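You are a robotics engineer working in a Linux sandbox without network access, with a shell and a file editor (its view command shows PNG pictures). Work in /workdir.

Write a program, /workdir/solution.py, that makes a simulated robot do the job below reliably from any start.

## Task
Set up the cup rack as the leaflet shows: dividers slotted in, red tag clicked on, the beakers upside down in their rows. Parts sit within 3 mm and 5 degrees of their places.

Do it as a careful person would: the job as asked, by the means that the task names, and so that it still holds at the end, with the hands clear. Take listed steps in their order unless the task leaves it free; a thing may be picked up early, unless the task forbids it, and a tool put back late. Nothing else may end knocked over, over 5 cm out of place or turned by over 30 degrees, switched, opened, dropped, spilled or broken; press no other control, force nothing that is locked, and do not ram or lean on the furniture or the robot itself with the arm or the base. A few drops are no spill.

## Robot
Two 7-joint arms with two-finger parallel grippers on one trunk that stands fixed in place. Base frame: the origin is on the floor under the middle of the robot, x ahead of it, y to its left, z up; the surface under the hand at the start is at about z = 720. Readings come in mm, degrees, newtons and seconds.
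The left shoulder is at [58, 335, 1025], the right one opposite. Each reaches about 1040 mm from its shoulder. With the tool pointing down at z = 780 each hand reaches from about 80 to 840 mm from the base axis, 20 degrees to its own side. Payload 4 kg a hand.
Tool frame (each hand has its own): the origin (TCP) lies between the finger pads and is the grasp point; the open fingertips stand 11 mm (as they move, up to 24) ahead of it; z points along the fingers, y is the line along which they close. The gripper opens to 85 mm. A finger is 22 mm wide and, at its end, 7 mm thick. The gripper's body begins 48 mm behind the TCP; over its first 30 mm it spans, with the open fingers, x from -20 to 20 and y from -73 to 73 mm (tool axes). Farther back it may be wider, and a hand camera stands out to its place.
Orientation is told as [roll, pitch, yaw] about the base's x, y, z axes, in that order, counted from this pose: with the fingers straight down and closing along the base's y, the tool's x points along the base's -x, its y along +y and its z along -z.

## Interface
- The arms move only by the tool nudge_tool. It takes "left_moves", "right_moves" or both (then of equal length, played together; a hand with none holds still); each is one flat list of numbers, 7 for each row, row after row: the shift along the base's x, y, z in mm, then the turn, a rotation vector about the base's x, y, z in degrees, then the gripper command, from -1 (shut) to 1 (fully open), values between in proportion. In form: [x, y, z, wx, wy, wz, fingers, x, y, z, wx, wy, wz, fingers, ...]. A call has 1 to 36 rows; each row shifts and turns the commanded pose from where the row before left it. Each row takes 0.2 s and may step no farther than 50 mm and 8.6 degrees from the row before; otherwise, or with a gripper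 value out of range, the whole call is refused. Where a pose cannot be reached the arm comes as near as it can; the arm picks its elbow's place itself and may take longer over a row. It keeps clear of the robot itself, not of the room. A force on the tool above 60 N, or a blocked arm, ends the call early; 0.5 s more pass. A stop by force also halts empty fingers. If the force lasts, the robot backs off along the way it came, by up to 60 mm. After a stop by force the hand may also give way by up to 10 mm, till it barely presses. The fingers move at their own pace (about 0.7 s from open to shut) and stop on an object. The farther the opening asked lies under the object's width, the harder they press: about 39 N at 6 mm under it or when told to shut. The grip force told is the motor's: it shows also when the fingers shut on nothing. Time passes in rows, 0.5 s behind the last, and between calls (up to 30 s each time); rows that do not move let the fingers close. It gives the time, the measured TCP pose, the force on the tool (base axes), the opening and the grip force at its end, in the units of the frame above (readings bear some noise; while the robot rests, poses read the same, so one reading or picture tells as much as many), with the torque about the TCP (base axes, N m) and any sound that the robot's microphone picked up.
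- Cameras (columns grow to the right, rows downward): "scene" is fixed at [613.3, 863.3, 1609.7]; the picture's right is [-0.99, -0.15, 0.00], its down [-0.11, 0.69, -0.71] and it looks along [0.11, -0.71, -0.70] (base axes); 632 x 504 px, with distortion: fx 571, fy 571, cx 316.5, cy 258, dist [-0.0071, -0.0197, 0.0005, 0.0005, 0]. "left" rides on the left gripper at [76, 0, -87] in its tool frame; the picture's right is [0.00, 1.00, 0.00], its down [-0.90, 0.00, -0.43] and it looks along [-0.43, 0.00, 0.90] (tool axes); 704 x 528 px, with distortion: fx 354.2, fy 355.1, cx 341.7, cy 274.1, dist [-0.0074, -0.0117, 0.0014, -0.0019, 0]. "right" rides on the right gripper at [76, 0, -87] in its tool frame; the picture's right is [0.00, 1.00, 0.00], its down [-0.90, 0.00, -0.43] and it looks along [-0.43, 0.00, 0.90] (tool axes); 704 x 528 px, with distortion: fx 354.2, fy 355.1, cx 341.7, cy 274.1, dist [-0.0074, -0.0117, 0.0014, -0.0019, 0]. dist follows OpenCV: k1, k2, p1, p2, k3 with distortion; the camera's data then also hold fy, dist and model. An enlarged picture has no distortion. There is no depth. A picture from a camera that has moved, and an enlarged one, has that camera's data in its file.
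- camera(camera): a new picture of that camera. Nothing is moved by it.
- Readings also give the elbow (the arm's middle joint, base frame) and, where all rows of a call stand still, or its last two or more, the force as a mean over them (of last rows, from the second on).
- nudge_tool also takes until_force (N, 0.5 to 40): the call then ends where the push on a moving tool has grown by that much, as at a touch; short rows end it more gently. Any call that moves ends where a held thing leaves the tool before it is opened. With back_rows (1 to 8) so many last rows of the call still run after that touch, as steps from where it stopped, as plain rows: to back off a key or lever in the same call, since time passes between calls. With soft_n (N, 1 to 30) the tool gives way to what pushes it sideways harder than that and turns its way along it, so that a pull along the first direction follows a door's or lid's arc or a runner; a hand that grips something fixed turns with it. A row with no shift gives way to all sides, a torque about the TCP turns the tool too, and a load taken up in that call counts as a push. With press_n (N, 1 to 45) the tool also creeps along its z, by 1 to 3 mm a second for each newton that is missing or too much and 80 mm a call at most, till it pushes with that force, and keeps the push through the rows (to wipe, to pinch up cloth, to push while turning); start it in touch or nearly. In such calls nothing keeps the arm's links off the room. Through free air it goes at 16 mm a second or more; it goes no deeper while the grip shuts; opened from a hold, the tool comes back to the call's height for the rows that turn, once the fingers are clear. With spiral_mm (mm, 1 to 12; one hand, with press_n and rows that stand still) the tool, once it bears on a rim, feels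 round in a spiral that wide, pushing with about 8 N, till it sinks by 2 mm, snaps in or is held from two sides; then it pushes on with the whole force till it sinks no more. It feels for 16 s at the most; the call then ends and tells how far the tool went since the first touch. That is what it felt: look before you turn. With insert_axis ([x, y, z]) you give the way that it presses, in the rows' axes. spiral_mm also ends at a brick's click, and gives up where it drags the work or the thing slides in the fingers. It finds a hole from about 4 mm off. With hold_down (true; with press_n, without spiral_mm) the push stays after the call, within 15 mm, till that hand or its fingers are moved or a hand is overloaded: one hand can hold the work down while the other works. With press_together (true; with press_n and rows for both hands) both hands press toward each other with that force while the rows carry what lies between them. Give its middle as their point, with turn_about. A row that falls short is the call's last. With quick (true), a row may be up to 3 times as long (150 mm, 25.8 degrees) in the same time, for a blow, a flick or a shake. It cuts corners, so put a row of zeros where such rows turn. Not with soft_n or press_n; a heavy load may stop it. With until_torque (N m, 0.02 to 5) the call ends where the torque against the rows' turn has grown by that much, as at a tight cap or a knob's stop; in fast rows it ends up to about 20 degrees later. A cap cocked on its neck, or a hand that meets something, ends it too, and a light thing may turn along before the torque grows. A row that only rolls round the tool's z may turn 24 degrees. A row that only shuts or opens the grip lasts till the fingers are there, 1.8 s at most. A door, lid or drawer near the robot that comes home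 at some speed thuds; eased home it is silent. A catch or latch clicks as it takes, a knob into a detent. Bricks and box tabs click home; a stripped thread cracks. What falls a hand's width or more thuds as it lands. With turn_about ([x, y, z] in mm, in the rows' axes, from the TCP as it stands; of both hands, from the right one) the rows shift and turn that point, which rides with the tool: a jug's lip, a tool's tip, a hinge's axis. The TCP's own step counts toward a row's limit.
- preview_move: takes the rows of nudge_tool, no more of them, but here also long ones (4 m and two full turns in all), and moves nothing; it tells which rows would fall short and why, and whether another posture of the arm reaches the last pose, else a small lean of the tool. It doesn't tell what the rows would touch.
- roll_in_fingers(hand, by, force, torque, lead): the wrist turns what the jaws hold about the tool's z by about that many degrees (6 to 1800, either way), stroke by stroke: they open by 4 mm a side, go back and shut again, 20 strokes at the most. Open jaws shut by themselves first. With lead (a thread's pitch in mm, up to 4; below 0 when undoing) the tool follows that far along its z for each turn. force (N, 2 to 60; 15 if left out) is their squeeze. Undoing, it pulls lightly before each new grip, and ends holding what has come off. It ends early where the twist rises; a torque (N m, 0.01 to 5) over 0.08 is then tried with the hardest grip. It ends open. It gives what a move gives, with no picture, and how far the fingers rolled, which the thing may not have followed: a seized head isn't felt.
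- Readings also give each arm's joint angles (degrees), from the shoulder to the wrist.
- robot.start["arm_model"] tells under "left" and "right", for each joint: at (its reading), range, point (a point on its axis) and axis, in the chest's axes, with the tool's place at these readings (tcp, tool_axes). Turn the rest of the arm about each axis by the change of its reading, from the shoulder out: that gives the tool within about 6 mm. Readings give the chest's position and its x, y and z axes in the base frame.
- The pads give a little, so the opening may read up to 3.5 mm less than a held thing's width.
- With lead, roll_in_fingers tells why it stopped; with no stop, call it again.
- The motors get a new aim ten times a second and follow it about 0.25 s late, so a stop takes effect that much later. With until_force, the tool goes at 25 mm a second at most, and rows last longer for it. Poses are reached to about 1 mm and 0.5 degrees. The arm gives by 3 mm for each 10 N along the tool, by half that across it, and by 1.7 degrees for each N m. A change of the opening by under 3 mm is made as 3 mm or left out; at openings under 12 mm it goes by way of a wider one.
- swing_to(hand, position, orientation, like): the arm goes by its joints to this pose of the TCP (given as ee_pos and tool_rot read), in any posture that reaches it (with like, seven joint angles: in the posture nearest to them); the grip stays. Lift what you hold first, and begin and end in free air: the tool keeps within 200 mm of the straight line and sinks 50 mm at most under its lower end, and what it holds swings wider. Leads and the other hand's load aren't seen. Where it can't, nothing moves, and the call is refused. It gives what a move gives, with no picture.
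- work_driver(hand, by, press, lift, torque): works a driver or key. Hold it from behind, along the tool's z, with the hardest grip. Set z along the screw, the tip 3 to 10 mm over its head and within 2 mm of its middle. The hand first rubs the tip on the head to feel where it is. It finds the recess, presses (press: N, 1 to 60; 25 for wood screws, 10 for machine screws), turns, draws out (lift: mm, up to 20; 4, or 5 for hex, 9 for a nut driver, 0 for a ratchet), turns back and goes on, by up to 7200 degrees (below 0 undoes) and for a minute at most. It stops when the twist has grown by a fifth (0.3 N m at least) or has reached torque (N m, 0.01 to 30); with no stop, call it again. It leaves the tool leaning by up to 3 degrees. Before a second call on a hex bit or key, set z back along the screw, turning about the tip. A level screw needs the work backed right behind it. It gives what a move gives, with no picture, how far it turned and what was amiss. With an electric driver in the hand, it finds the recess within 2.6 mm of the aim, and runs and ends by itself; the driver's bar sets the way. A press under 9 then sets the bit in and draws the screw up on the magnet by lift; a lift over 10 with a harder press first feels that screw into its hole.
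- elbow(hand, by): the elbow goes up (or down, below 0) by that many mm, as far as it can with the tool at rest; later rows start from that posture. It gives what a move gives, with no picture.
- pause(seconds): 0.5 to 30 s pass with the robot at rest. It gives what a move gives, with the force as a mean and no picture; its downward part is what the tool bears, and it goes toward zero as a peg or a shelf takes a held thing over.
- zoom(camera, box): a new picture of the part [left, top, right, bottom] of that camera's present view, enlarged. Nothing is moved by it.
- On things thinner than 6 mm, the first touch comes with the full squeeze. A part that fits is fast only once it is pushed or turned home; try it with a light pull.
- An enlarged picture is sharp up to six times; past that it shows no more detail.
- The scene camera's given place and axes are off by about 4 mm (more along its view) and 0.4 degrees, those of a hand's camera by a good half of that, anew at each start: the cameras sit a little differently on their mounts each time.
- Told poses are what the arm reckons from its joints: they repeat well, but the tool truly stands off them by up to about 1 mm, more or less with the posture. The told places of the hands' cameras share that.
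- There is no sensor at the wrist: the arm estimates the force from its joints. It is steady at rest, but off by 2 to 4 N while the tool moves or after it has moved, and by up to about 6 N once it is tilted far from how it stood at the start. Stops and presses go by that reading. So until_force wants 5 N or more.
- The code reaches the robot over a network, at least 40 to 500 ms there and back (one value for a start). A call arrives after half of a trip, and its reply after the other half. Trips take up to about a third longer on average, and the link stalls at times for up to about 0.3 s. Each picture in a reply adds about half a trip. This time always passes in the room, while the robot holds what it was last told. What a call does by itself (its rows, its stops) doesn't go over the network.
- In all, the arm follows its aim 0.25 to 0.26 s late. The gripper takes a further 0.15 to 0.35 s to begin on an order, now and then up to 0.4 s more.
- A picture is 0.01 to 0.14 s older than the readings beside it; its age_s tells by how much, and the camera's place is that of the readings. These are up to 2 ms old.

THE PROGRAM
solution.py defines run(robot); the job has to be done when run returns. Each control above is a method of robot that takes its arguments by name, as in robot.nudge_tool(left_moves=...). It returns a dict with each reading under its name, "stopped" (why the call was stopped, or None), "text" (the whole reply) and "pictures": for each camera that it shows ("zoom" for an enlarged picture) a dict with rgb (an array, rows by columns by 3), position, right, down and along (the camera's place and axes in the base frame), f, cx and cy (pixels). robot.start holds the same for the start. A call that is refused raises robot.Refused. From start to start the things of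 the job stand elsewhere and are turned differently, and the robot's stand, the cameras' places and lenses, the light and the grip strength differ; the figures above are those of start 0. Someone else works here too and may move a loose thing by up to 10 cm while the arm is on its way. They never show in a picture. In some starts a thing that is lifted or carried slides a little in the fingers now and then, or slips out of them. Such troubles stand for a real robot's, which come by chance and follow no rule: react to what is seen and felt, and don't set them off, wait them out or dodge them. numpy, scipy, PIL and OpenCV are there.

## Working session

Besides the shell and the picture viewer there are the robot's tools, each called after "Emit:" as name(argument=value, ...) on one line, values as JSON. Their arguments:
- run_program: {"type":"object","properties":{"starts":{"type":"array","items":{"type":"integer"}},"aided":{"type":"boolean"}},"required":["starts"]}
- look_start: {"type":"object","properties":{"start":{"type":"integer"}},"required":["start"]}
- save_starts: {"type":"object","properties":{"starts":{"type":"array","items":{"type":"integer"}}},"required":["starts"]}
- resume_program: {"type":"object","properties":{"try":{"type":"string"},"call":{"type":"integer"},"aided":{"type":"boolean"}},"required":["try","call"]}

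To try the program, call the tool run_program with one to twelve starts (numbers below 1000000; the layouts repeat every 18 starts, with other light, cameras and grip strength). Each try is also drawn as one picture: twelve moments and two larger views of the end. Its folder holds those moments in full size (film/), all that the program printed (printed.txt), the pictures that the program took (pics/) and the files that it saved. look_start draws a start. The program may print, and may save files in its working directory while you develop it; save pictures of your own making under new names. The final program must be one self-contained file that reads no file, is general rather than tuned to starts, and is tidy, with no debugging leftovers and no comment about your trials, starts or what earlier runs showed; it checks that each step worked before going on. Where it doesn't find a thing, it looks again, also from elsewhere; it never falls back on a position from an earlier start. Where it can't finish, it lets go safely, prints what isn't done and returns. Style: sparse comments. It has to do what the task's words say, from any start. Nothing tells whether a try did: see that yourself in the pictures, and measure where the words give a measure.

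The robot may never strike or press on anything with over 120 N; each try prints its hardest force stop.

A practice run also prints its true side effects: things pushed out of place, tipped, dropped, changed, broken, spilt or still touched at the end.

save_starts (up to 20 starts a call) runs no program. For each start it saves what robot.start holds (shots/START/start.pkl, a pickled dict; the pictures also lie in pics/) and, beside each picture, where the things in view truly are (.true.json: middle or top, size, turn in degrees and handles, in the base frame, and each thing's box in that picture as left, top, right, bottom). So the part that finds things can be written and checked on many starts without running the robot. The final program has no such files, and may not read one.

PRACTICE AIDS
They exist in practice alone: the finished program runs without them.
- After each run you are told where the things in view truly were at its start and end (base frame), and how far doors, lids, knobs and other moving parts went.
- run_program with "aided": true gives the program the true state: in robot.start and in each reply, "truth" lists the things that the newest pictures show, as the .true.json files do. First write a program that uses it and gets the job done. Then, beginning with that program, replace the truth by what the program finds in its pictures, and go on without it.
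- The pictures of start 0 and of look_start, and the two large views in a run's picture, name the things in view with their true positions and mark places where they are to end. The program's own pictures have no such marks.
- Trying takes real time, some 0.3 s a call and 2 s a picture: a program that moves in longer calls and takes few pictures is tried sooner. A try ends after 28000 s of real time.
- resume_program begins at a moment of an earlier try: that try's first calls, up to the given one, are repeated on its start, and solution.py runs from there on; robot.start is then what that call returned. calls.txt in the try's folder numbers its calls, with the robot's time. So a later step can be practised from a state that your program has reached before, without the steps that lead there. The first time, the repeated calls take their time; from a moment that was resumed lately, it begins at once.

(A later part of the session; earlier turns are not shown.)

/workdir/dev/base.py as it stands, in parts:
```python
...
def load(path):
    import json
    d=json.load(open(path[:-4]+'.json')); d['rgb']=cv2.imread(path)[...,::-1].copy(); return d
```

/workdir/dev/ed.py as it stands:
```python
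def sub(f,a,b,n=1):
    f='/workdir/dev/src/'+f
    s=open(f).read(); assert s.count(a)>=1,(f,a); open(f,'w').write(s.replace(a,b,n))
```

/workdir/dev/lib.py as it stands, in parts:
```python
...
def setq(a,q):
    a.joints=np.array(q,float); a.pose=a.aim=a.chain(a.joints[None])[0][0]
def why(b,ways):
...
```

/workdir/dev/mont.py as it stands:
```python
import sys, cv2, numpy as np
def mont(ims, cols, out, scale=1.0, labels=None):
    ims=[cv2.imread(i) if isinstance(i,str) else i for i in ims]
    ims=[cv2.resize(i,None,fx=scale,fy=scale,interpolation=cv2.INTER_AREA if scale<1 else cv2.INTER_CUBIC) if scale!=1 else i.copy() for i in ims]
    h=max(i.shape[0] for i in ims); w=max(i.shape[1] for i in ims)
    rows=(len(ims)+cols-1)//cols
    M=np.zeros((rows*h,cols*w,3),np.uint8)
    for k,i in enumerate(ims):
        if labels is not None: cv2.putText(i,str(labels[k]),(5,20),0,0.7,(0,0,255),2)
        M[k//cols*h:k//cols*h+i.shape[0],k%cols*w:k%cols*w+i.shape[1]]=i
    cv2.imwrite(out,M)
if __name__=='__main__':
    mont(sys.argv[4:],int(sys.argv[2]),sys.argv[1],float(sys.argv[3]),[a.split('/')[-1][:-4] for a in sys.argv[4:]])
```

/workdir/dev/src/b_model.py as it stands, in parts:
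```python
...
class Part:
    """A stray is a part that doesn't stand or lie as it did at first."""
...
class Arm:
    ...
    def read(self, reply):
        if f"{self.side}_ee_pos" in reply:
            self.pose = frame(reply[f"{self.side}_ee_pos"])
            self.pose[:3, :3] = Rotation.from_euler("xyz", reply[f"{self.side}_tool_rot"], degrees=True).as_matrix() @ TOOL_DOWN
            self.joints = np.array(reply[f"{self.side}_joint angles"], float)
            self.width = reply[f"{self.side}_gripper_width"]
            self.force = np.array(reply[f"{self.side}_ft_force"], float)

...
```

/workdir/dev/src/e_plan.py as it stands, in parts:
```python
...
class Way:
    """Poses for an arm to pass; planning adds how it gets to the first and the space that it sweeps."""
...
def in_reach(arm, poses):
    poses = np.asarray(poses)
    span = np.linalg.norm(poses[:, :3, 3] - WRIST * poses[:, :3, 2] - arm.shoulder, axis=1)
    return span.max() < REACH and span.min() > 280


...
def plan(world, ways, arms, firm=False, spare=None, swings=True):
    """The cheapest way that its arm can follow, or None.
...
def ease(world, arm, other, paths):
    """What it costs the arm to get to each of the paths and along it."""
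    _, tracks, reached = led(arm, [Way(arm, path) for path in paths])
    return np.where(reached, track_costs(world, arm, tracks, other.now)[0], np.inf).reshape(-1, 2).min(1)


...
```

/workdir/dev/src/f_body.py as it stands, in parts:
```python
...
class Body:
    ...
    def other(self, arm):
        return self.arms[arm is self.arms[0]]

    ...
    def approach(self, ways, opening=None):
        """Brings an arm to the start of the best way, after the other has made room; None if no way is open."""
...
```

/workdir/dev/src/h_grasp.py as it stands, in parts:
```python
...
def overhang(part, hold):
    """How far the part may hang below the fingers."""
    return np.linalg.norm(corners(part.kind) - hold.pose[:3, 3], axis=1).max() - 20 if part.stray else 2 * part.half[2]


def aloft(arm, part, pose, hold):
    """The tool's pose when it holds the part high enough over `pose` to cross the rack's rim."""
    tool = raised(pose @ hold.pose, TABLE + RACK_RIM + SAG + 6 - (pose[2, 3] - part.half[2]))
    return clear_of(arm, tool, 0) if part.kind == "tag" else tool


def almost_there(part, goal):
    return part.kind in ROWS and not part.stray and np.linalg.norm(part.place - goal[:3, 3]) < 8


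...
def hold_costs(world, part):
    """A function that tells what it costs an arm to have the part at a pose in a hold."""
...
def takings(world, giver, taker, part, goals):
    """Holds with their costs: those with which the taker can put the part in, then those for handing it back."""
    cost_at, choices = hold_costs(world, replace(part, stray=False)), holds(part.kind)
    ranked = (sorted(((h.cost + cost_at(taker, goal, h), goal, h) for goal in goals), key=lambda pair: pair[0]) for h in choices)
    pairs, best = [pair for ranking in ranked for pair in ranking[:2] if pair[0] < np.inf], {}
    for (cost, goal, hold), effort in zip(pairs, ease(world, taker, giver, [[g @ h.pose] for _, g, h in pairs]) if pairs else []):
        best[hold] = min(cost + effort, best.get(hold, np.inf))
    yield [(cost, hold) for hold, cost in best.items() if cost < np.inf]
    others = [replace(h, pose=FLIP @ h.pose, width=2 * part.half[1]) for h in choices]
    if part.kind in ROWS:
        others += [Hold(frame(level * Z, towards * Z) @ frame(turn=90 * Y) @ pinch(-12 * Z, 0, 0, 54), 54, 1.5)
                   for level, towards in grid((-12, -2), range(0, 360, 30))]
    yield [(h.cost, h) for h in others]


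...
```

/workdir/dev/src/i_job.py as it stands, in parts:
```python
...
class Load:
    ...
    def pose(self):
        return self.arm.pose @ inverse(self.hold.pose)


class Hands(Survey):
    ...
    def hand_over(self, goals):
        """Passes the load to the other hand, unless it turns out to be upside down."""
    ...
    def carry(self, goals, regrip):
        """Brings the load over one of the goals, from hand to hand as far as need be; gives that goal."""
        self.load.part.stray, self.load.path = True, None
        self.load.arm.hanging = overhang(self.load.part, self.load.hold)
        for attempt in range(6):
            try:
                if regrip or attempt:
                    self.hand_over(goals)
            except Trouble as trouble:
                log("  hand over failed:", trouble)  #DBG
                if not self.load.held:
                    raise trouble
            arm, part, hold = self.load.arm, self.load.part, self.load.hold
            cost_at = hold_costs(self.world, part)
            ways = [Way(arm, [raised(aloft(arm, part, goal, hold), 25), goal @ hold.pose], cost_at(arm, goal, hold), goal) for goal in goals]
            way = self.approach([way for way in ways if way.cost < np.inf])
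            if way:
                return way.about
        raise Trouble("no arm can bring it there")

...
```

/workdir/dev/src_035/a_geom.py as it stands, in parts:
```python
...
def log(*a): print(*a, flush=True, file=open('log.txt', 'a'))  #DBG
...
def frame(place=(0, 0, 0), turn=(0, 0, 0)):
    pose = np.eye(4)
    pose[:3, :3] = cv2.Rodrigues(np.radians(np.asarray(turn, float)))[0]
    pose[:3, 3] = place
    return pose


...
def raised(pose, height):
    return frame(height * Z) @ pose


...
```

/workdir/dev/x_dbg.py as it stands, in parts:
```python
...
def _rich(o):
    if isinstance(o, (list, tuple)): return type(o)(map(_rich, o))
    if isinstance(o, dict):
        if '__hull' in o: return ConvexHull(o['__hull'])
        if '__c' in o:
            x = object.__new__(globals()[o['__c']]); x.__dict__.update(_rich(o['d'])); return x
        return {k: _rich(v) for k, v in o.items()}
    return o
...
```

```bash
cd /workdir && cat dev/src/g_survey.py; sed -n 530,546p runs/041_start403/log.txt | cut -c1-250;  sed -n 566,652p runs/041_start403/log.txt | cut -c1-200
```

```text
# ---------------------------------------------------------------- taking stock

DIVIDER_TOP, BEAKER_TOP = TABLE + TRAY_FLOOR + 42, TABLE + TRAY_FLOOR + 74


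def densest(view, layer, z):
    """The places within reach where a colour is densest, the best first."""
    image, points = view.flat(layer, frame((500, 0, z)), (500, 1100), 4)
    density = ndimage.gaussian_filter(image * (np.linalg.norm(points[..., :2], axis=-1) < 1050), 18)
    peaks = (density == ndimage.maximum_filter(density, 50)) & (density > 0.04)
    return list(points[peaks][np.argsort(-density[peaks])][:2])


class Survey(Body):
    """Finds the things and keeps the world up to date."""

    def __init__(self, robot):
        super().__init__(robot)
        self.stores, self.stands = {}, None
        self.hints, self.last = {kind: [] for kind in HALF}, {}

    def loose(self, kinds):
        return [p for p in self.world.loose if p.kind in kinds]

    def missing(self, kinds):
        return sum(s.kind in kinds and not s.filled for s in self.world.seats) - len(self.loose(kinds))

    def in_rack(self, place):
        return self.world.rack is not None and (abs(local(self.world.rack, place)[:2]) < RACK_HALF).all()

    def scene(self):
        return View(self.call("camera", camera="scene")["pictures"]["scene"])

    def overviews(self):
        """Wide views, each from somewhere else."""
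        yield self.scene()
        for arm in self.arms:
            self.rest(arm)
        yield self.scene()
        for arm, angle in itertools.product(self.arms, (0, -45, 45)):
            place = arm.shoulder + apply(frame(turn=angle * Z), (430, 0, 60))
            if self.world.outside(place) < -110 and self.approach([Way(arm, [tool_pose(place, angle, 45)])], FULL_OPENING):
                yield self.view(arm)

    def mark(self, kind, place):
        """Remembers where a part of this kind was last had."""
        self.hints[kind], self.last[kind] = [], place

    def note_patches(self, view, kinds=("tag",)):
        """Remembers where the view shows the colour of a part that is missing."""
        for kind in kinds:
            if self.missing([kind]) > 0:
                self.hints[kind] = Evidence(view, kind, self.world).places() + self.hints[kind]

    def note(self, view, kinds):
        """Takes over the parts of these kinds that the view shows standing."""
        world = self.world
        if view is None:
            return
        found = find_beakers(view, BEAKER_TOP) if kinds == ROWS else find_dividers(view, DIVIDER_TOP)
        # A part that isn't where one stood at first may lean, and needs a close look.
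        moved = [p for p in found if self.stands is not None and not close_to(p.place, self.stands, 8)]
        found = [p for p in found if p not in moved]
        for old in self.loose(kinds):
            top = apply(old.pose, grid((-old.half[0] - 15, old.half[0] + 15), (-30, 30), [old.half[2]]))
            gone = view.shows(top).all() and not coloured(view, old)
            if old.stray or gone or close_to(old.place, [p.place for p in found], old.half[1] + 15):
                world.loose.remove(old)
        world.loose += found
        if found:
            world.admit(np.vstack([apply(p.pose, grid((-1, 1), [0], [0]) * max(0, p.half[0] - 40)) for p in found]))
        if found and world.rack is None:
            self.note_tray(view, kinds)
        self.note_patches(view, ("tag",) if world.rack is None else kinds)
        for part in moved:
            if not close_to(part.place, [p.place for p in world.loose + world.seated() if p.kind == part.kind], 12):
                self.hints[part.kind].append(part.place)
                self.last[part.kind] = part.place
        log("noted", [(p.kind, *p.place.round().astype(int).tolist()) for p in found])  #DBG

    def note_tray(self, view, kinds):
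        """The tray lies about centred under its parts."""
        parts = self.loose(kinds)
        middle, size, yaw = cv2.minAreaRect(np.vstack([p.outskirts()[:, :2] for p in parts]).astype(np.float32))
        guess = frame((*middle, TABLE), (yaw + 90 * (size[1] > size[0])) * Z)
        pose, share = fit_from_afar(lambda at: fit_tray(view, at, [p.solid() for p in parts]), guess, (25, 25, 0, 0, 0, 4), 0.6)
        log("  tray", show(guess), show(pose), share)  #DBG
        if share > 0.5:
            self.world.trays[kinds] = pose

    def find_store(self, kinds, layer, z):
        """Finds the beakers or the dividers by their colour and then one by one."""
        for overview in self.overviews():
            self.note_patches(overview)
            for place in densest(overview, layer, z):
                self.world.admit([place * [0.9, 0.9, 1]])
                self.note(self.look_down(place), kinds)
                if self.loose(kinds):
                    self.stores[kinds] = np.array([*np.mean([p.place for p in self.loose(kinds)], axis=0)[:2], z])
                    return self.restock(kinds)
        raise Trouble(f"the {'beakers' if kinds == ROWS else 'dividers'} were not found")

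    def restock(self, kinds):
        """Looks over their tray from one place after another while some are missing."""
        for shift in ((0, 0), (-90, 0), (0, 120), (90, 0), (0, -90)):
            place = self.stores[kinds] + [*shift, 0]
            if self.missing(kinds) > 0 and self.world.outside(place) < 0:
                self.note(self.look_down(place), kinds)

    def locate_rack(self, place):
        for shift in ((0, 0), (-80, 0), (0, 120), (0, -120), (80, 0)):
            view = self.look_down(place + [*shift, 0])
            pose = view and find_rack(view)
            log("rack", pose is not None and show(pose))  #DBG
            if pose is not None:
                self.world.rack = pose
                self.note_patches(view)
                self.world.admit(apply(pose, grid((-100, 100), (-100, 80), [0])))
                return view
        raise Trouble("the rack was not found")

    def take_stock(self):
        self.find_store(ROWS, "is green", BEAKER_TOP - 30)
        self.find_store(DIVIDERS, "is blue", DIVIDER_TOP - 10)
        self.locate_rack((self.stores[ROWS] + self.stores[DIVIDERS]) / 2)
        self.stands = [p.place for p in self.world.loose]

    def close_look(self, points, eyes):
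        """An enlarged, slanting view of the points, from a side that is open and away from these eyes."""
        place, size = points.mean(0), np.ptp(points, axis=0).max()
        ways = []
        for arm in self.arms:
            solids = self.world.solids() + self.other(arm).solids()
            for azimuth, slant in itertools.product(range(0, 360, 30), (15, 30, 45)):
                sight = tool_pose(place, azimuth, slant)[:3, 2]
                eye = place + sight / sight[2] * (TABLE + 250 + 0.2 * size - place[2])
                novelty = min([np.linalg.norm(unit(eye - place) - unit(e - place)) for e in eyes], default=0)
                cost = 8 * hidden(eye, points + 2 * Z, solids).mean() - 7 * min(novelty, 0.9) + slant / 60
                for turn in (-45, 0, 45):
                    pose = lifted(aimed(eye, place, heading(place - arm.shoulder) + turn))
                    ways.append(Way(arm, [pose], cost + abs(turn) / 45 + 8 * hidden(eye, points, jaw_solids(pose, FULL_OPENING)).mean()))
        way = self.approach(ways, FULL_OPENING)
        return way and self.view(way.arm, place + (points - place) * (1 + 60 / size))

    def study(self, kind, place):
        """The part of this kind's colour that lies near the place in any way; None if there is none."""
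        kinds = DIVIDERS if kind in DIVIDERS else (kind,)
        search, screens = Silhouettes(self.world, kinds[0], place), self.world.solids()[1:]
        points = place + grid((-1, 0, 1), (-1, 0, 1), (0, 1)) * [*[0.8 * max(HALF[kind]) + 20] * 2, 90 if kind in ROWS else 30]
        # Much else looks whitish, and a white beaker may look dark inside.
        least_vote, least_share = (0.2, 0.62) if kind == "white" else (0.12, 0.45)
        cells = [Part(kind, self.world.rack @ s.pose, True) for s in self.world.seats if kind in ROWS and s.kind in ROWS and not s.filled]
        rivals = cells = [cell for cell in cells if close_to(place, [cell.place], 55)]
        share = 0.0
        for look in range(4):
            view = self.close_look(points, [v.eye for v in search.views])
            if view is None:
                break
            search.add(view)
            guesses, votes = zip(*map(search.best, kinds))
            covers = [vote * HALF[k][0] * (1 if self.missing([k]) > 0 else 0.9) for k, vote in zip(kinds, votes)]
            part = guesses[np.argmax(covers)]
            log("  study", part.kind, show(part.pose), "votes", np.round(votes, 2).tolist(), np.array(covers), "eye", view.eye)  #DBG
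            if max(votes) < least_vote and not look and kind == "white":
                continue
            if max(votes) < least_vote:
                return None
            if look:
                verdicts = ways_round(search.views, part, screens)
                for rival in rivals:
                    if verdicts[0][1] < 0.8 and rival.kind == part.kind:
                        verdicts = max(verdicts, ways_round(search.views, rival, screens), key=lambda v: v[0][1])
                part, share, sign = verdicts[0]
                rivals = [part] + cells
                log("    ", show(part.pose), [f"{v[1]:.2f} {v[2]:.1f}" for v in verdicts])  #DBG
                clear = share > 0.7 and sign > verdicts[1][2] + 1.3 and sum(cover > 0.9 * max(covers) for cover in covers) == 1
                if clear and (look > 1 or not self.world.settled(part).stray):
                    break
            points = part.solid().skin(part.half.max() / 2)
        return self.world.settled(part) if share > least_share else None

    def sightings(self, kind):
        """Where this kind's colour was seen, where the part was last had, and then where its colour is seen anew."""
        world, last = self.world, [self.last[kind]] if kind in self.last else []

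        def nearest(places, count):
            places = [p for p in places if world.afield(p) < 150]
            places = sorted(places, key=lambda p: sum(np.linalg.norm((p - q)[:2]) for q in last))
            return [p for i, p in enumerate(places) if not close_to(p, places[:i], 50)][:count]

        hints = nearest(self.hints[kind], 3)
        yield from hints + [p for p in last if not close_to(p, hints, 50)]
        spots = apply(world.rack, [(0, -60, 0), (-200, -40, 0), (200, -40, 0), (0, 120, 0), (-330, 0, 0), (330, 0, 0)])
        for view in itertools.chain(map(self.look_down, nearest(spots[world.outside(spots) < 0], 6)), self.overviews()):
            yield from nearest(Evidence(view, kind, world).places(), 2) if view else []

    def find(self, kind):
        """Searches for a missing part; None if it isn't found, or if one was heard to break."""
        for place in [] if self.breakage else self.sightings(kind):
            part = self.study(kind, place)
            if part:
                log("found", part.kind, show(part.pose), "stray" * part.stray, "mouth", heading(-part.pose[:3, 2]))  #DBG
                if kind == "tag" and kind not in self.last:
                    self.world.admit([part.place])
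                self.world.loose.append(part)
                self.mark(kind, part.place)
                return part
        return None
  #419 785.1 move right 1 rows to [ 509.6 -418.2  847.2] off [-0.2 -0.4  0.6] 0.00 w 57.3 F [-1.5 -0.7 -0.6] q [-39.  35. -41. 112.  45.  35. -46.]   
  rack [586.96, -446.89, 719.74] ypr [-135.7, -0.18, 0.13] share 0.93
seated white beaker 3 [-0.68, -0.19, 0.11] ypr [-0.0, -0.0, -0.0] share 0.94
CHECKPOINT 420
  #421 791.2 move right 7 rows to [ 284.9 -587.1  846.9] off [-1.3  0.1  0.2] 0.43 w 57.3 F [0.8 0.  0.5] q [-70.  20. -29. 133.  37.  21. -50.]   
take white right cost 6.6 [287.2, -590.99, 761.71] ypr [0.0, -0.0, -0.0] -> [286.73, -590.82, 762.88] ypr [0.0, -0.0, -0.0] share 1.00 hold [-2.26, 3.92, 35.06] ypr [-60.0, -12.0, 180.0] 47.5
  #423 792.4 move right 1 rows to [ 284.5 -586.9  827.9] off [-1.2  0.5 -0.2] 0.39 w 57.3 F [-1.3 -1.1  1.9] q [-66.  23. -24. 135.  45.  17. -58.]   
  #424 794.3 move right 6 rows to [ 284.5 -586.9  797.9] off [-0.7  0.8 -0. ] 0.39 w 57.3 F [ 0.  -2.2  1.6] q [-54.  27.  -9. 137.  54.   8. -66.] {'until_force': 8}  
  #425 796.1 move right 1 rows to [ 284.5 -586.9  797.9] off [-1.1  0.3  0.3] 0.36 w 45.3 F [ 0.3 -1.8  1.6] q [-53.  27.  -8. 137.  54.   8. -67.]   
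  gripped at 796.1
  #426 797.6 move right 3 rows to [ 284.5 -586.9  812.9] off [-0.6  0.1  0.4] 0.33 w 45.3 F [-0.7 -0.8 -1.2] q [-60.  25. -17. 136.  49.  13. -62.] {'until_force': 25}  
  #427 798.9 move right 3 rows to [ 284.5 -586.9  869.1] off [-0.6  0.   0.2] 0.39 w 45.3 F [-0.8 -0.5 -0.3] q [-76.  18. -35. 131.  32.  26. -44.]   
  #428 800.8 move right 12 rows to [ 460.4 -468.3  869.1] off [-64.  -48.   -0.1] 27.54 w 34.8 F [-1.5 -1.   1. ] q [-56.  24. -39. 123.  39.  32. -54.]  stopped in row 7 (right hand): the held thing left the tool; the commanded pose is now the measu
TROUBLE white beaker 4: the right hand did not arrive (stopped in row 7 (right hand): the held thing left the tool; the commanded pose is now the measured one)
CHECKPOINT 428
  #429 801.9 move right 1 rows to [ 396.4 -516.3  869. ] off [ 0.  -0.1  0.1] 0.10 w 56.7 F [-1.6 -1.3  1.3] q [-56.  24. -39. 124.  39.  32. -54.]   
  #430 803.2 move right 3 rows to [ 396.5 -516.2  899. ] off [ 0.3 -0.2  0.3] 0.10 w 56.7 F [-0.5 -1.  -0.4] q [-60.  20. -43. 121.  32.  37. -48.]   
  #446 855.8 move right 11 rows to [ 323.2 -578.1  845. ] off [ 0.6 -0.6 -1.3] 0.25 w 64.5 F [-0.3 -2.5  0.9] q [ -58.   26.  -18.  118.   13.   37. -101.]   
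  #447 859.9 move left 12 rows to [453.6 108.7 980. ] off [ 0.1 -1.  -0.4] 0.44 w 84.9 F [-0.9 -0.2 -0.1] q [ 26.  16.  -4. 101.   1.  53.   0.]   
take white right cost 2.6 [315.74, -586.48, 751.84] ypr [135.01, 26.42, -97.59] -> [314.93, -587.76, 751.57] ypr [134.96, 26.42, -97.59] share 0.92 hold [-6.4, -12.76, -13.02] ypr [-116.62, -83.21, 0.
  #449 861.3 move right 2 rows to [ 322.4 -579.4  797.3] off [ 1.   0.8 -1.1] 0.25 w 67.2 F [ 0.2 -1.5  0.8] q [ -54.   32.  -14.  121.   16.   28. -103.]   
  #450 863.4 move right 7 rows to [ 322.4 -579.4  766.1] off [ 0.7  0.5 -1.2] 0.25 w 67.2 F [-0.5 -1.2  1.3] q [ -52.   37.  -11.  122.   17.   23. -105.] {'until_force': 8}  
  #451 865.2 move right 1 rows to [ 322.4 -579.4  766.1] off [ 0.9  0.5 -1. ] 0.21 w 51.6 F [-0.7 -1.4  1.7] q [ -52.   36.  -11.  122.   17.   23. -105.]   
  gripped at 865.2
  #452 868.1 move right 11 rows to [ 322.4 -579.4  817.3] off [ 0.9 -0.  -0.5] 0.21 w 51.6 F [-0.3 -1.3 -1.9] q [ -56.   30.  -16.  120.   15.   32. -102.] {'until_force': 25}  
  #453 869.4 move right 3 rows to [ 322.4 -579.4  885.9] off [ 0.9 -0.3 -0.1] 0.22 w 51.6 F [-0.3 -1.6 -0.9] q [-60.  22. -21. 115.  10.  45. -98.]   
  #454 870.3 move right 1 rows to [ 323.2 -578.1  885.9] off [ 0.6  0.1 -0.2] 0.25 w 51.6 F [-0.8 -1.7 -1.7] q [-60.  22. -21. 115.  10.  45. -99.]   
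  #455 872.1 move left 1 rows to [453.6 108.7 980. ] off [-0.7 -0.3 -0.1] 0.44 w 84.9 F [-0.4  0.6 -0.4] q [ 26.  16.  -4. 101.   1.  52.   0.]   
hand over [552.94, -335.45, 902.17] ypr [-32.01, 2.78, -57.15] [-9.98, -5.76, 35.77] ypr [30.0, -32.0, 180.0]
  #456 881.1 move right 32 rows to [ 539.  -347.1  903.9] off [ 0.9 -0.5 -1.8] 0.44 w 51.6 F [-1.9 -0.6 -0.4] q [-32.  25. -14. 133.  63. -26.   3.]   
  #457 883.6 move left 8 rows to [ 552.1 -216.  1018.4] off [-0.6 -1.8 -0.8] 0.17 w 84.9 F [-0.3  0.5 -1.1] q [ 30.  42. -10.  67. -38.  46. -27.]   
  in the air [0.24, 0.29, -2.51] ypr [-4.26, -0.2, 1.89] 0.7934782608695652
  #460 890.2 move left 4 rows to [ 553.5 -270.7  961.5] off [-0.4 -1.  -0. ] 0.40 w 70.8 F [-0.4  0.6 -1.1] q [ 33.  49. -12.  65. -38.  37. -22.] {'until_force': 8}  
  #461 893.3 move left 12 rows to [ 558.  -310.9  922.4] off [-0.4 -0.2 -0.7] 0.31 w 70.8 F [ 0.3  1.2 -1.5] q [ 37.  56. -11.  59. -38.  36. -24.] {'until_force': 8}  
  #462 895.3 move left 1 rows to [ 558.  -310.9  922.4] off [ 0.2 -0.3 -0.2] 0.40 w 45.9 F [ 0.4  0.3 -0.2] q [ 37.  56. -11.  59. -38.  36. -24.]   
  #463 896.8 move right 1 rows to [ 539.  -347.1  903.9] off [ 1.  -0.6 -1.4] 0.56 w 71.1 F [-1.6  0.8  0.1] q [-32.  25. -14. 133.  62. -26.   3.]   
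  #464 898.6 move right 6 rows to [ 499.7 -363.6  946.1] off [ 0.8 -0.5 -2.1] 0.56 w 71.1 F [-1.2  0.3 -0.9] q [-42.  16. -18. 135.  84. -28. -16.]   
  #465 899.9 move right 3 rows to [ 467.  -377.3  981.3] off [ 1.  -0.9 -2.2] 0.56 w 71.1 F [-0.5 -0.9 -0.3] q [-47.   7. -15. 135. 102. -35. -31.]   
  #466 901.4 move right 1 rows to [ 467.  -377.3  981.3] off [ 0.8 -0.2 -1.6] 0.56 w 71.1 F [-1.  -0.8  0.1] q [-47.   7. -15. 135. 102. -35. -32.]   
  swung right [-61.  16.   0. 101.  -0.  53.   1.] [-61.  16.  -0. 102.  -0.  53.   1.] ['clock: 907.5']
  #468 908.3 move right 1 rows to [ 279.7 -720.7  980. ] off [ 0.4  0.  -0.3] 0.30 w 71.1 F [-0.4 -1.4  0.8] q [-61.  16.  -0. 102.  -0.  53.   1.]   
  #469 909.4 move right 1 rows to [ 279.7 -720.7  980. ] off [ 0.3  0.  -0.3] 0.30 w 71.1 F [-0.6 -1.5  0.8] q [-61.  16.  -0. 102.  -0.  53.   1.]   
hand over [504.9, -178.91, 885.51] ypr [19.71, 48.82, -42.59] [-7.51, -4.33, -12.0] ypr [30.0, 90.0, 0.0]
  #470 918.0 move left 13 rows to [ 513.3 -155.3  911.4] off [0.6 0.2 0.3] 0.38 w 45.3 F [-0.5  0.2 -1.3] q [ 39.  48.   9.  64. -39.  65. -87.]   
  #471 922.1 move right 13 rows to [ 477.4 -251.6 1001. ] off [ 0.1 -0.4  0.4] 0.13 w 85.2 F [-1.4 -1.6  0.1] q [-19.  14. -11. 107. -31.  56. -85.]   
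  in the air [0.82, 1.0, 0.09] ypr [-0.37, 2.76, -1.38] 0.9319148936170213
  #474 926.5 move right 4 rows to [ 491.  -214.8  935. ] off [-0.2 -0.6 -0.4] 0.49 w 77.1 F [-0.3 -1.7  0.2] q [-11.  21. -12. 111. -30.  43. -89.] {'until_force': 8}  
  #475 929.6 move right 12 rows to [ 500.2 -191.8  884.5] off [-0.2 -0.4  0.4] 0.39 w 77.1 F [-0.6 -1.5  0.6] q [-10.  27. -15. 113. -32.  33. -88.] {'until_force': 8}  
  #476 932.4 move right 1 rows to [ 500.2 -191.8  884.5] off [ 0.3 -0.1  0.3] 0.39 w 52.8 F [-1.1 -2.7  0. ] q [-10.  28. -15. 113. -32.  33. -88.]   
  #477 933.8 move left 1 rows to [ 513.3 -155.3  911.4] off [ 0.  -0.1 -0.1] 0.30 w 65.1 F [ 0.9  0.2 -0.7] q [ 39.  48.   9.  64. -39.  65. -87.]   
  #478 935.8 move left 6 rows to [ 522.3 -127.6  963.9] off [ 0.7  0.5 -0.1] 0.37 w 65.1 F [-0.7  0.4 -2.3] q [ 36.  45.  10.  62. -37.  71. -88.]   
  #479 937.0 move left 2 rows to [ 529.9 -104.6 1007.6] off [ 0.9  0.2 -0.3] 0.37 w 65.1 F [ 0.5  0.5 -0.3] q [ 34.  42.  10.  58. -36.  78. -89.]   
  #480 940.8 move left 14 rows to [453.6 108.7 980. ] off [ 0.7 -0.2 -0.9] 0.32 w 65.1 F [ 0.3 -1.1 -0.5] q [ 29.  16.   1. 101.  -1.  52.   2.]   
  #481 941.9 move left 1 rows to [453.6 108.7 980. ] off [ 0.8 -0.5 -1. ] 0.33 w 65.1 F [ 0.2 -1.7 -0.9] q [ 29.  16.   1. 101.  -1.  53.   2.]   
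hand over [504.9, -178.91, 888.72] ypr [16.82, 52.93, -36.4] [-11.13, -2.98, 35.77] ypr [15.0, -32.0, 180.0]
  #482 945.4 move right 3 rows to [ 498.8 -191.6  889.6] off [0.2 0.2 0.3] 0.30 w 52.8 F [-0.3 -0.3 -0.1] q [-13.  28. -16. 113. -37.  36. -90.]   
  #483 948.5 move left 12 rows to [ 539.1  -95.6 1029. ] off [ 0.8 -0.7 -1.2] 0.22 w 85.2 F [-0.3 -0.3 -0.9] q [ 31.  44.   8.  52. -35.  83. -75.]   
  in the air [0.01, -0.23, 1.68] ypr [0.67, -2.04, 1.84] 0.9007352941176471
  #486 952.9 move left 3 rows to [ 526.4 -131.9  966.9] off [-0.  -0.2 -1.3] 0.59 w 70.5 F [-0.3  0.4 -1.1] q [ 36.  47.   8.  56. -34.  75. -76.] {'until_force': 8}  
  #487 955.9 move left 12 rows to [ 516.7 -155.5  916.9] off [ 0.4 -0.4 -0.8] 0.52 w 70.5 F [ 0.3  0.7 -0.9] q [ 38.  50.   9.  59. -36.  69. -74.] {'until_force': 8}  
  #488 957.2 move left 1 rows to [ 516.7 -155.5  916.9] off [ 0.5 -0.5 -1. ] 0.61 w 46.5 F [ 0.1 -0.2 -0.6] q [ 39.  50.   9.  59. -36.  69. -74.]   
  #489 958.5 move right 1 rows to [ 498.8 -191.6  889.6] off [0.1 0.2 0.1] 0.42 w 72.9 F [-1.3 -1.5 -0.8] q [-12.  28. -16. 113. -37.  36. -91.]   
  #490 960.4 move right 6 rows to [ 489.4 -219.8  941.8] off [ 0.  -0.7  0.4] 0.49 w 72.9 F [-0.7  0.1 -1.4] q [-15.  21. -13. 111. -34.  46. -93.]   
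  #491 961.5 move right 2 rows to [ 481.6 -243.2  985.2] off [-0.2 -0.1  0.5] 0.42 w 72.9 F [-0.2 -0.6  0.3] q [-18.  17. -11. 107. -32.  55. -94.]   
  #492 966.1 move right 15 rows to [ 279.7 -720.7  980. ] off [-0.   1.2  0.4] 0.32 w 72.9 F [ 1.7 -0.8 -0.1] q [-59.  16.   3. 102.  -1.  53.   1.]   
  #493 968.0 move right 1 rows to [ 279.7 -720.7  980. ] off [-0.7  0.3  0.4] 0.40 w 72.9 F [ 0.7 -1.3  0.4] q [-59.  16.   3. 101.  -1.  53.   1.]   
hand over [552.94, -335.45, 914.95] ypr [-178.64, 73.65, 42.92] [-4.33, 7.51, -12.0] ypr [-60.0, 90.0, 0.0]
  #494 977.3 move left 17 rows to [ 533.1 -310.4  930.5] off [ 1.1 -0.6 -1. ] 0.29 w 46.5 F [-0.1 -0.4 -2.3] q [  58.   47.   13.   79.  -75.   15. -140.]   
  #495 980.0 move right 9 rows to [ 504.7 -432.7 1002. ] off [-0.7  1.   0.4] 0.37 w 85.2 F [-1.5 -0.1 -1. ] q [-58.  29. -21. 101. -44.  66.  14.]   
  in the air [0.55, 1.33, 1.5] ypr [-2.23, 1.65, 3.74] 0.7319148936170212
  #498 986.2 move right 3 rows to [ 532.3 -386.3  951. ] off [-1.1  1.  -0. ] 0.24 w 77.1 F [-1.8 -0.1 -0.3] q [-55.  32. -24. 111. -54.  50.  24.] {'until_force': 8}  
  #499 989.2 move right 12 rows to [ 559.4 -351.9  915.8] off [-0.8  1.5  0.6] 0.24 w 77.1 F [-1.7 -0.6  0.2] q [-50.  38. -27. 112. -59.  41.  27.] {'until_force': 8}  
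  #500 991.5 move right 1 rows to [ 559.4 -351.9  915.8] off [-0.7  1.2  1. ] 0.16 w 52.8 F [-2.3 -0.2  0.6] q [-50.  38. -27. 112. -59.  41.  27.]   
  #501 992.7 move left 1 rows to [ 533.1 -310.4  930.5] off [ 1.4 -0.2 -0.5] 0.29 w 66.3 F [-0.5  0.3 -1. ] q [  58.   47.   13.   79.  -75.   15. -140.]   
  #502 994.6 move left 6 rows to [ 510.2 -270.7  969.3] off [ 1.6 -0.3 -1. ] 0.38 w 66.3 F [ 0.   1.  -2.9] q [  58.   39.   13.   87.  -74.   15. -139.]   
  #503 995.7 move left 2 rows to [ 491.1 -237.6 1001.6] off [ 1.4  0.7 -1.2] 0.38 w 66.3 F [ 0.4  0.6 -1.1] q [  59.   32.   15.   93.  -72.   16. -140.]   
  #504 1002.1 move left 24 rows to [ 392.8  214.  1150. ] off [ 1.7 -0.4 -0.6] 0.41 w 66.3 F [ 0.1 -0.9 -0.8] q [26. -2.  8. 90. -0. 82.  1.]   
  #505 1003.1 move left 1 rows to [ 392.8  214.  1150. ] off [ 1.8 -0.8 -0.9] 0.30 w 66.3 F [ 0.3 -0.7 -1.1] q [26. -2.  8. 90. -0. 82.  1.]   
hand over [552.94, -335.45, 891.94] ypr [130.94, 26.05, 34.16] [8.15, 8.15, 35.77] ypr [-135.0, -32.0, -180.0]
  #506 1008.3 move right 12 rows to [ 548.7 -347.5  889.3] off [-0.9  0.6  0.8] 0.51 w 52.8 F [-1.1  0.1  0. ] q [-39.  39. -12. 109. -59.  51. -35.]   
  #507 1011.4 move left 11 rows to [ 501.9 -223.3 1004.2] off [ 1.3 -1.3 -1.4] 0.31 w 85.2 F [ 0.3 -0.4 -2.3] q [ 38.  33. -13.  92. -35.  10. -13.]   
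  in the air [1.01, -2.23, 1.13] ypr [11.94, -1.07, -3.21] 0.7518248175182481
  #510 1017.5 move left 5 rows to [ 526.7 -280.   963.3] off [ 1.4 -1.1 -1.1] 0.63 w 70.5 F [-0.3  0.3 -0.7] q [ 60.  43.  15.  75. -32.  24. -38.] {'until_force': 8}  
  #511 1020.5 move left 12 rows to [ 548.  -310.4  921. ] off [ 2.2 -0.9 -1.2] 0.53 w 70.5 F [-0.5  0.4 -1.4] q [ 58.  50.  14.  68. -32.  23. -39.] {'until_force': 8}  
  #512 1022.0 move left 1 rows to [ 548.  -310.4  921. ] off [ 2.1 -0.8 -0.8] 0.63 w 46.5 F [-0.3  0.2 -1.4] q [ 58.  50.  14.  68. -32.  23. -39.]   
  #513 1023.3 move right 1 rows to [ 548.7 -347.5  889.3] off [-0.9  1.1  0.8] 0.38 w 72.9 F [-1.1 -0.7 -1.1] q [-39.  39. -12. 109. -59.  51. -35.]   
  #514 1025.2 move right 6 rows to [ 525.5 -386.4  928.6] off [-0.8  0.4  1.1] 0.41 w 72.9 F [ 0.1  1.3 -0.8] q [-43.  34.  -9. 107. -54.  59. -39.]   
  #515 1026.3 move right 2 rows to [ 506.2 -418.9  961.3] off [-1.3  0.8  1.2] 0.35 w 72.9 F [-1.2  0.8 -1.1] q [-46.  31.  -7. 104. -50.  66. -41.]   
  #516 1029.1 move right 10 rows to [ 279.7 -720.7  980. ] off [-1.9  0.7  1. ] 0.26 w 72.9 F [ 0.9 -0.4 -0.3] q [-58.  16.   3. 102.  -1.  53.   2.]   
  #517 1030.2 move right 1 rows to [ 279.7 -720.7  980. ] off [-1.5  0.9  1. ] 0.39 w 72.9 F [ 0.3 -0.4 -0.1] q [-58.  16.   3. 102.  -1.  53.   2.]   
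hand over [552.94, -335.45, 915.34] ypr [158.2, 14.71, 47.82] [-0.0, 8.67, -12.0] ypr [-90.0, 90.0, 0.0]
  #518 1036.7 move left 5 rows to [ 548.9 -311.3  940.4] off [ 1.4 -0.9 -0.2] 0.44 w 46.5 F [ 0.   0.  -2.6] q [ 60.  48.  17.  70. -39.  21. -52.]   
  #519 1040.0 move right 9 rows to [ 492.7 -421.2 1006.9] off [-1.4  0.7  1.1] 0.34 w 85.2 F [-1.6 -0.5  0. ] q [-47.  21.  -7. 106. -47.  65. -41.]   
  in the air [-0.25, 1.6, 0.91] ypr [5.63, -0.36, 1.27] 0.8589743589743589
  #522 1045.2 move right 4 rows to [ 532.6 -383.   956. ] off [-1.4  0.4  1. ] 0.33 w 77.1 F [-0.6 -0.4 -0.7] q [-38.  28.  -8. 103. -46.  58. -46.] {'until_force': 8}  
  #523 1048.3 move right 12 rows to [ 551.4 -351.2  913.6] off [-0.3  1.9  1.2] 0.33 w 77.1 F [-1.   0.   0.7] q [-34.  33. -10. 106. -50.  50. -43.] {'until_force': 8}  
  #524 1050.3 move right 1 rows to [ 551.4 -351.2  913.6] off [-0.2  1.2  2.5] 0.34 w 53.1 F [-0.5 -1.   1.8] q [-34.  32. -10. 106. -49.  50. -44.]   
  #525 1051.8 move left 1 rows to [ 548.9 -311.3  940.4] off [ 1.7 -0.9 -0.8] 0.34 w 66.3 F [ 0.4 -0.3 -2.2] q [ 60.  48.  17.  70. -39.  21. -52.]   
  #526 1053.8 move left 6 rows to [ 524.9 -277.   983.4] off [ 1.6 -1.  -1. ] 0.34 w 66.3 F [-0.4 -0.4 -1.5] q [ 61.  40.  18.  78. -38.  22. -51.]   
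  #527 1054.9 move left 2 rows to [ 505.  -248.4 1019.3] off [ 1.3 -0.1  0. ] 0.44 w 66.3 F [-0.7  0.2 -2.1] q [ 63.  34.  19.  83. -36.  23. -52.]   
  #528 1057.9 move left 10 rows to [ 367.   158.7 1150. ] off [ 1.  -1.2 -0.2] 0.54 w 66.3 F [-0.9  0.1  0.3] q [49. -3. 19. 91.  0. 81.  1.]   
TROUBLE white beaker 4: no arm can bring it there
CHECKPOINT 528
  #529 1062.3 move right 18 rows to [ 329.5 -727.6  881.5] off [-0.3  2.1  0.8] 0.36 w 52.5 F [-0.1 -1.4  1.7] q [-54.  27.   3. 105.  -2.  38.   2.]   
```

```bash
cd /workdir && cat > /tmp/t1.py <<'EOF'
exec(open('/workdir/dev/lib.py').read())
job=_rich(pickle.load(open('/workdir/runs/041_start403/trouble_428.pkl','rb')))
job.load=None
w=job.world
seat=[s for s in w.seats if not s.filled][0]; print(seat.name, (w.rack@seat.pose)[:3,3])
w.loose=[]
L,R=job.arms
setq(L,[37,56,-11,59,-38,36,-24]); setq(R,[-61,16,0,101,0,53,1])
part=Part('white',frame((552,-335,902)),True)
goals=job.goals(seat)
for taker,giver in ((L,R),(R,L)):
    first=next(takings(w,giver,taker,part,goals))
    print(taker.side,len(first),sorted({(round(c,1),round(float(np.degrees(np.arccos(-h.pose[2,2]))))) for c,h in first}))
first=next(takings(w,R,L,part,goals))
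cost,hold=min(first,key=lambda p:p[0])
L.hanging=overhang(part,hold); print('hang',L.hanging)
cost_at=hold_costs(w,part)
ways=[Way(L,[raised(aloft(L,part,g,hold),25),g@hold.pose],cost_at(L,g,hold),g) for g in goals]
ways=[x for x in ways if x.cost<np.inf]
print([(round(x.cost,1),in_reach(L,x.poses)) for x in ways])
why(job,ways)
print(plan(w,ways,job.arms))
EOF
python3 /tmp/t1.py 2>&1 | cut -c1-300
```

```text
white beaker 4 [ 464.7 -469.6  764.9]
left 24 [(np.float64(7.9), 32)]
right 120 [(np.float64(3.6), 12), (np.float64(4.8), 12), (np.float64(5.8), 22), (np.float64(7.0), 22), (np.float64(8.8), 32)]
hang 62.81523115245908
[(np.float64(2.3), np.False_)]
None
```

```bash
cd /workdir && cat > /tmp/e.py <<'EOF'
exec(open('dev/ed.py').read())
sub('h_grasp.py', '''def almost_there(part, goal):''', '''def delivery(arm, part, goal, hold):
    """The tool's poses well over the goal and at it."""
    return [raised(aloft(arm, part, goal, hold), 25), goal @ hold.pose]


def almost_there(part, goal):''')
sub('h_grasp.py', '''    ranked = (sorted(((h.cost + cost_at(taker, goal, h), goal, h) for goal in goals), key=lambda pair: pair[0]) for h in choices)
    pairs, best = [pair for ranking in ranked for pair in ranking[:2] if pair[0] < np.inf], {}
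    for (cost, goal, hold), effort in zip(pairs, ease(world, taker, giver, [[g @ h.pose] for _, g, h in pairs]) if pairs else []):
        best[hold] = min(cost + effort, best.get(hold, np.inf))
''', '''    options, best = [], {}
    for hold in choices:
        paths = [(hold.cost + cost_at(taker, goal, hold), hold, delivery(taker, part, goal, hold)) for goal in goals]
        options += sorted((p for p in paths if p[0] < np.inf and in_reach(taker, p[2])), key=lambda p: p[0])[:2]
    for (cost, hold, _), effort in zip(options, ease(world, taker, giver, [p[2] for p in options]) if options else []):
        best[hold] = min(cost + effort, best.get(hold, np.inf))
''')
sub('i_job.py', '''        for attempt in range(6):
            try:
                if regrip or attempt:
                    self.hand_over(goals)
            except Trouble as trouble:
                log("  hand over failed:", trouble)  #DBG
                if not self.load.held:
                    raise trouble
''', '''        unable = []
        for attempt in range(6):
            try:
                if self.other(self.load.arm) in unable:
                    # That hand only holds it this time, so that the other gets its turn.
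                    unable.clear()
                    self.hand_over([])
                elif regrip or attempt:
                    self.hand_over(goals)
            except Trouble as trouble:
                log("  hand over failed:", trouble)  #DBG
                if not self.load.held:
                    raise trouble
''')
sub('i_job.py', '''            ways = [Way(arm, [raised(aloft(arm, part, goal, hold), 25), goal @ hold.pose], cost_at(arm, goal, hold), goal) for goal in goals]
            way = self.approach([way for way in ways if way.cost < np.inf])
            if way:
                return way.about
''', '''            ways = [Way(arm, delivery(arm, part, goal, hold), cost_at(arm, goal, hold), goal) for goal in goals]
            way = self.approach([way for way in ways if way.cost < np.inf])
            if way:
                return way.about
            if (regrip or attempt) and (goals[0] @ hold.pose)[2, 2] < -0.5:
                unable.append(arm)
''')
EOF
python3 /tmp/e.py && grep -n "class Arm" -B2 -A12 dev/src/b_model.py | head -40; python3 /tmp/t1.py 2>&1 | head -3 | cut -c1-300; python3 dev/build.py runs/041_start403/trouble_428.pkl
```

```text
161-
162-
163:class Arm:
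164-    """One arm's kinematics, for many postures at once, and its latest readings."""
165-
166-    def __init__(self, side, start):
167-        model, chest = start["arm_model"][side], np.array(start["chest position"], float)
168-        self.side = side
169-        self.zero, self.limits = np.array(model["at"], float), np.array(model["range"], float)
170-        self.pivots, self.axes = np.array(model["point"]) + chest, unit(np.array(model["axis"], float))
171-        self.tool = frame(np.array(model["tcp"]) + chest)
172-        self.tool[:3, :3] = Rotation.from_matrix(np.array(model["tool_axes"]).T).as_matrix()
173-        self.shoulder = self.pivots[1]
174-        self.lens, self.camera_error, self.calibrated = View(start["pictures"][side]), np.zeros(3), False
175-        self.hanging, self.drift = 0.0, np.zeros(3)
white beaker 4 [ 464.7 -469.6  764.9]
left 0 []
right 120 [(np.float64(3.6), 12), (np.float64(4.8), 12), (np.float64(5.8), 22), (np.float64(7.0), 22), (np.float64(8.8), 32)]
2482 lines
```

Emit:
resume_program(try="041_start403", call=428, aided=true)

```text
start 403: the program ran to its end; ended at 2042 s after 432 calls; force stops 0; side effects: none; picture: runs/042_start403/film.png
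truly, at the start (base frame, mm): 
truly, at the end (base frame, mm): cup rack middle [579.0, -439.0, 747.0], turned -136.0 degrees; long divider middle [561.0, -420.0, 749.0], turned 45.0 degrees; long divider middle [610.0, -470.0, 749.0], turned 44.0 degrees; short divider middle [635.0, -396.0, 749.0], turned 135.0 degrees; short divider middle [585.0, -446.0, 749.0], turned 134.0 degrees; short divider middle [536.0, -493.0, 749.0], turned 135.0 degrees; espresso beaker middle [820.0, -242.0, 750.0], turned 105.0 degrees; espresso beaker middle [513.0, -419.0, 765.0], turned 1.0 degrees; espresso beaker middle [610.0, -324.0, 765.0], turned 17.0 degrees; espresso beaker middle [563.0, -372.0, 765.0], turned 31.0 degrees; espresso beaker middle [560.0, -468.0, 765.0], turned -13.0 degrees; espresso beaker middle [611.0, -421.0, 765.0], turned -13.0 degrees; espresso beaker middle [512.0, -518.0, 765.0], turned 17.0 degrees; espresso beaker middle [659.0, -372.0, 765.0], turned 8.0 degrees; espresso beaker middle [610.0, -518.0, 765.0], turned 19.0 degrees; espresso beaker middle [659.0, -470.0, 765.0], turned -13.0 degrees
white beaker 4: no arm can bring it there
white beaker 4: no arm can bring it there
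white beaker 4: no arm can bring it there
white beaker 4: no arm can bring it there
white beaker 4: no arm can bring it there
white beaker 4: no arm can bring it there
white beaker 4: no arm can bring it there
white beaker 4: the right hand did not arrive (stopped in row 9 (right hand): the held thing left the tool; the commanded pose is now the measured one)
white beaker 4: no arm can bring it there
white beaker 4: no arm can bring it there
white beaker 4: no arm can bring it there
white beaker 4: no arm can bring it there
white beaker 4: no arm can bring it there
white beaker 4: no arm can bring it there
stopped: the white beaker 4 could not be put in
Traceback
not done: white beaker 4
```

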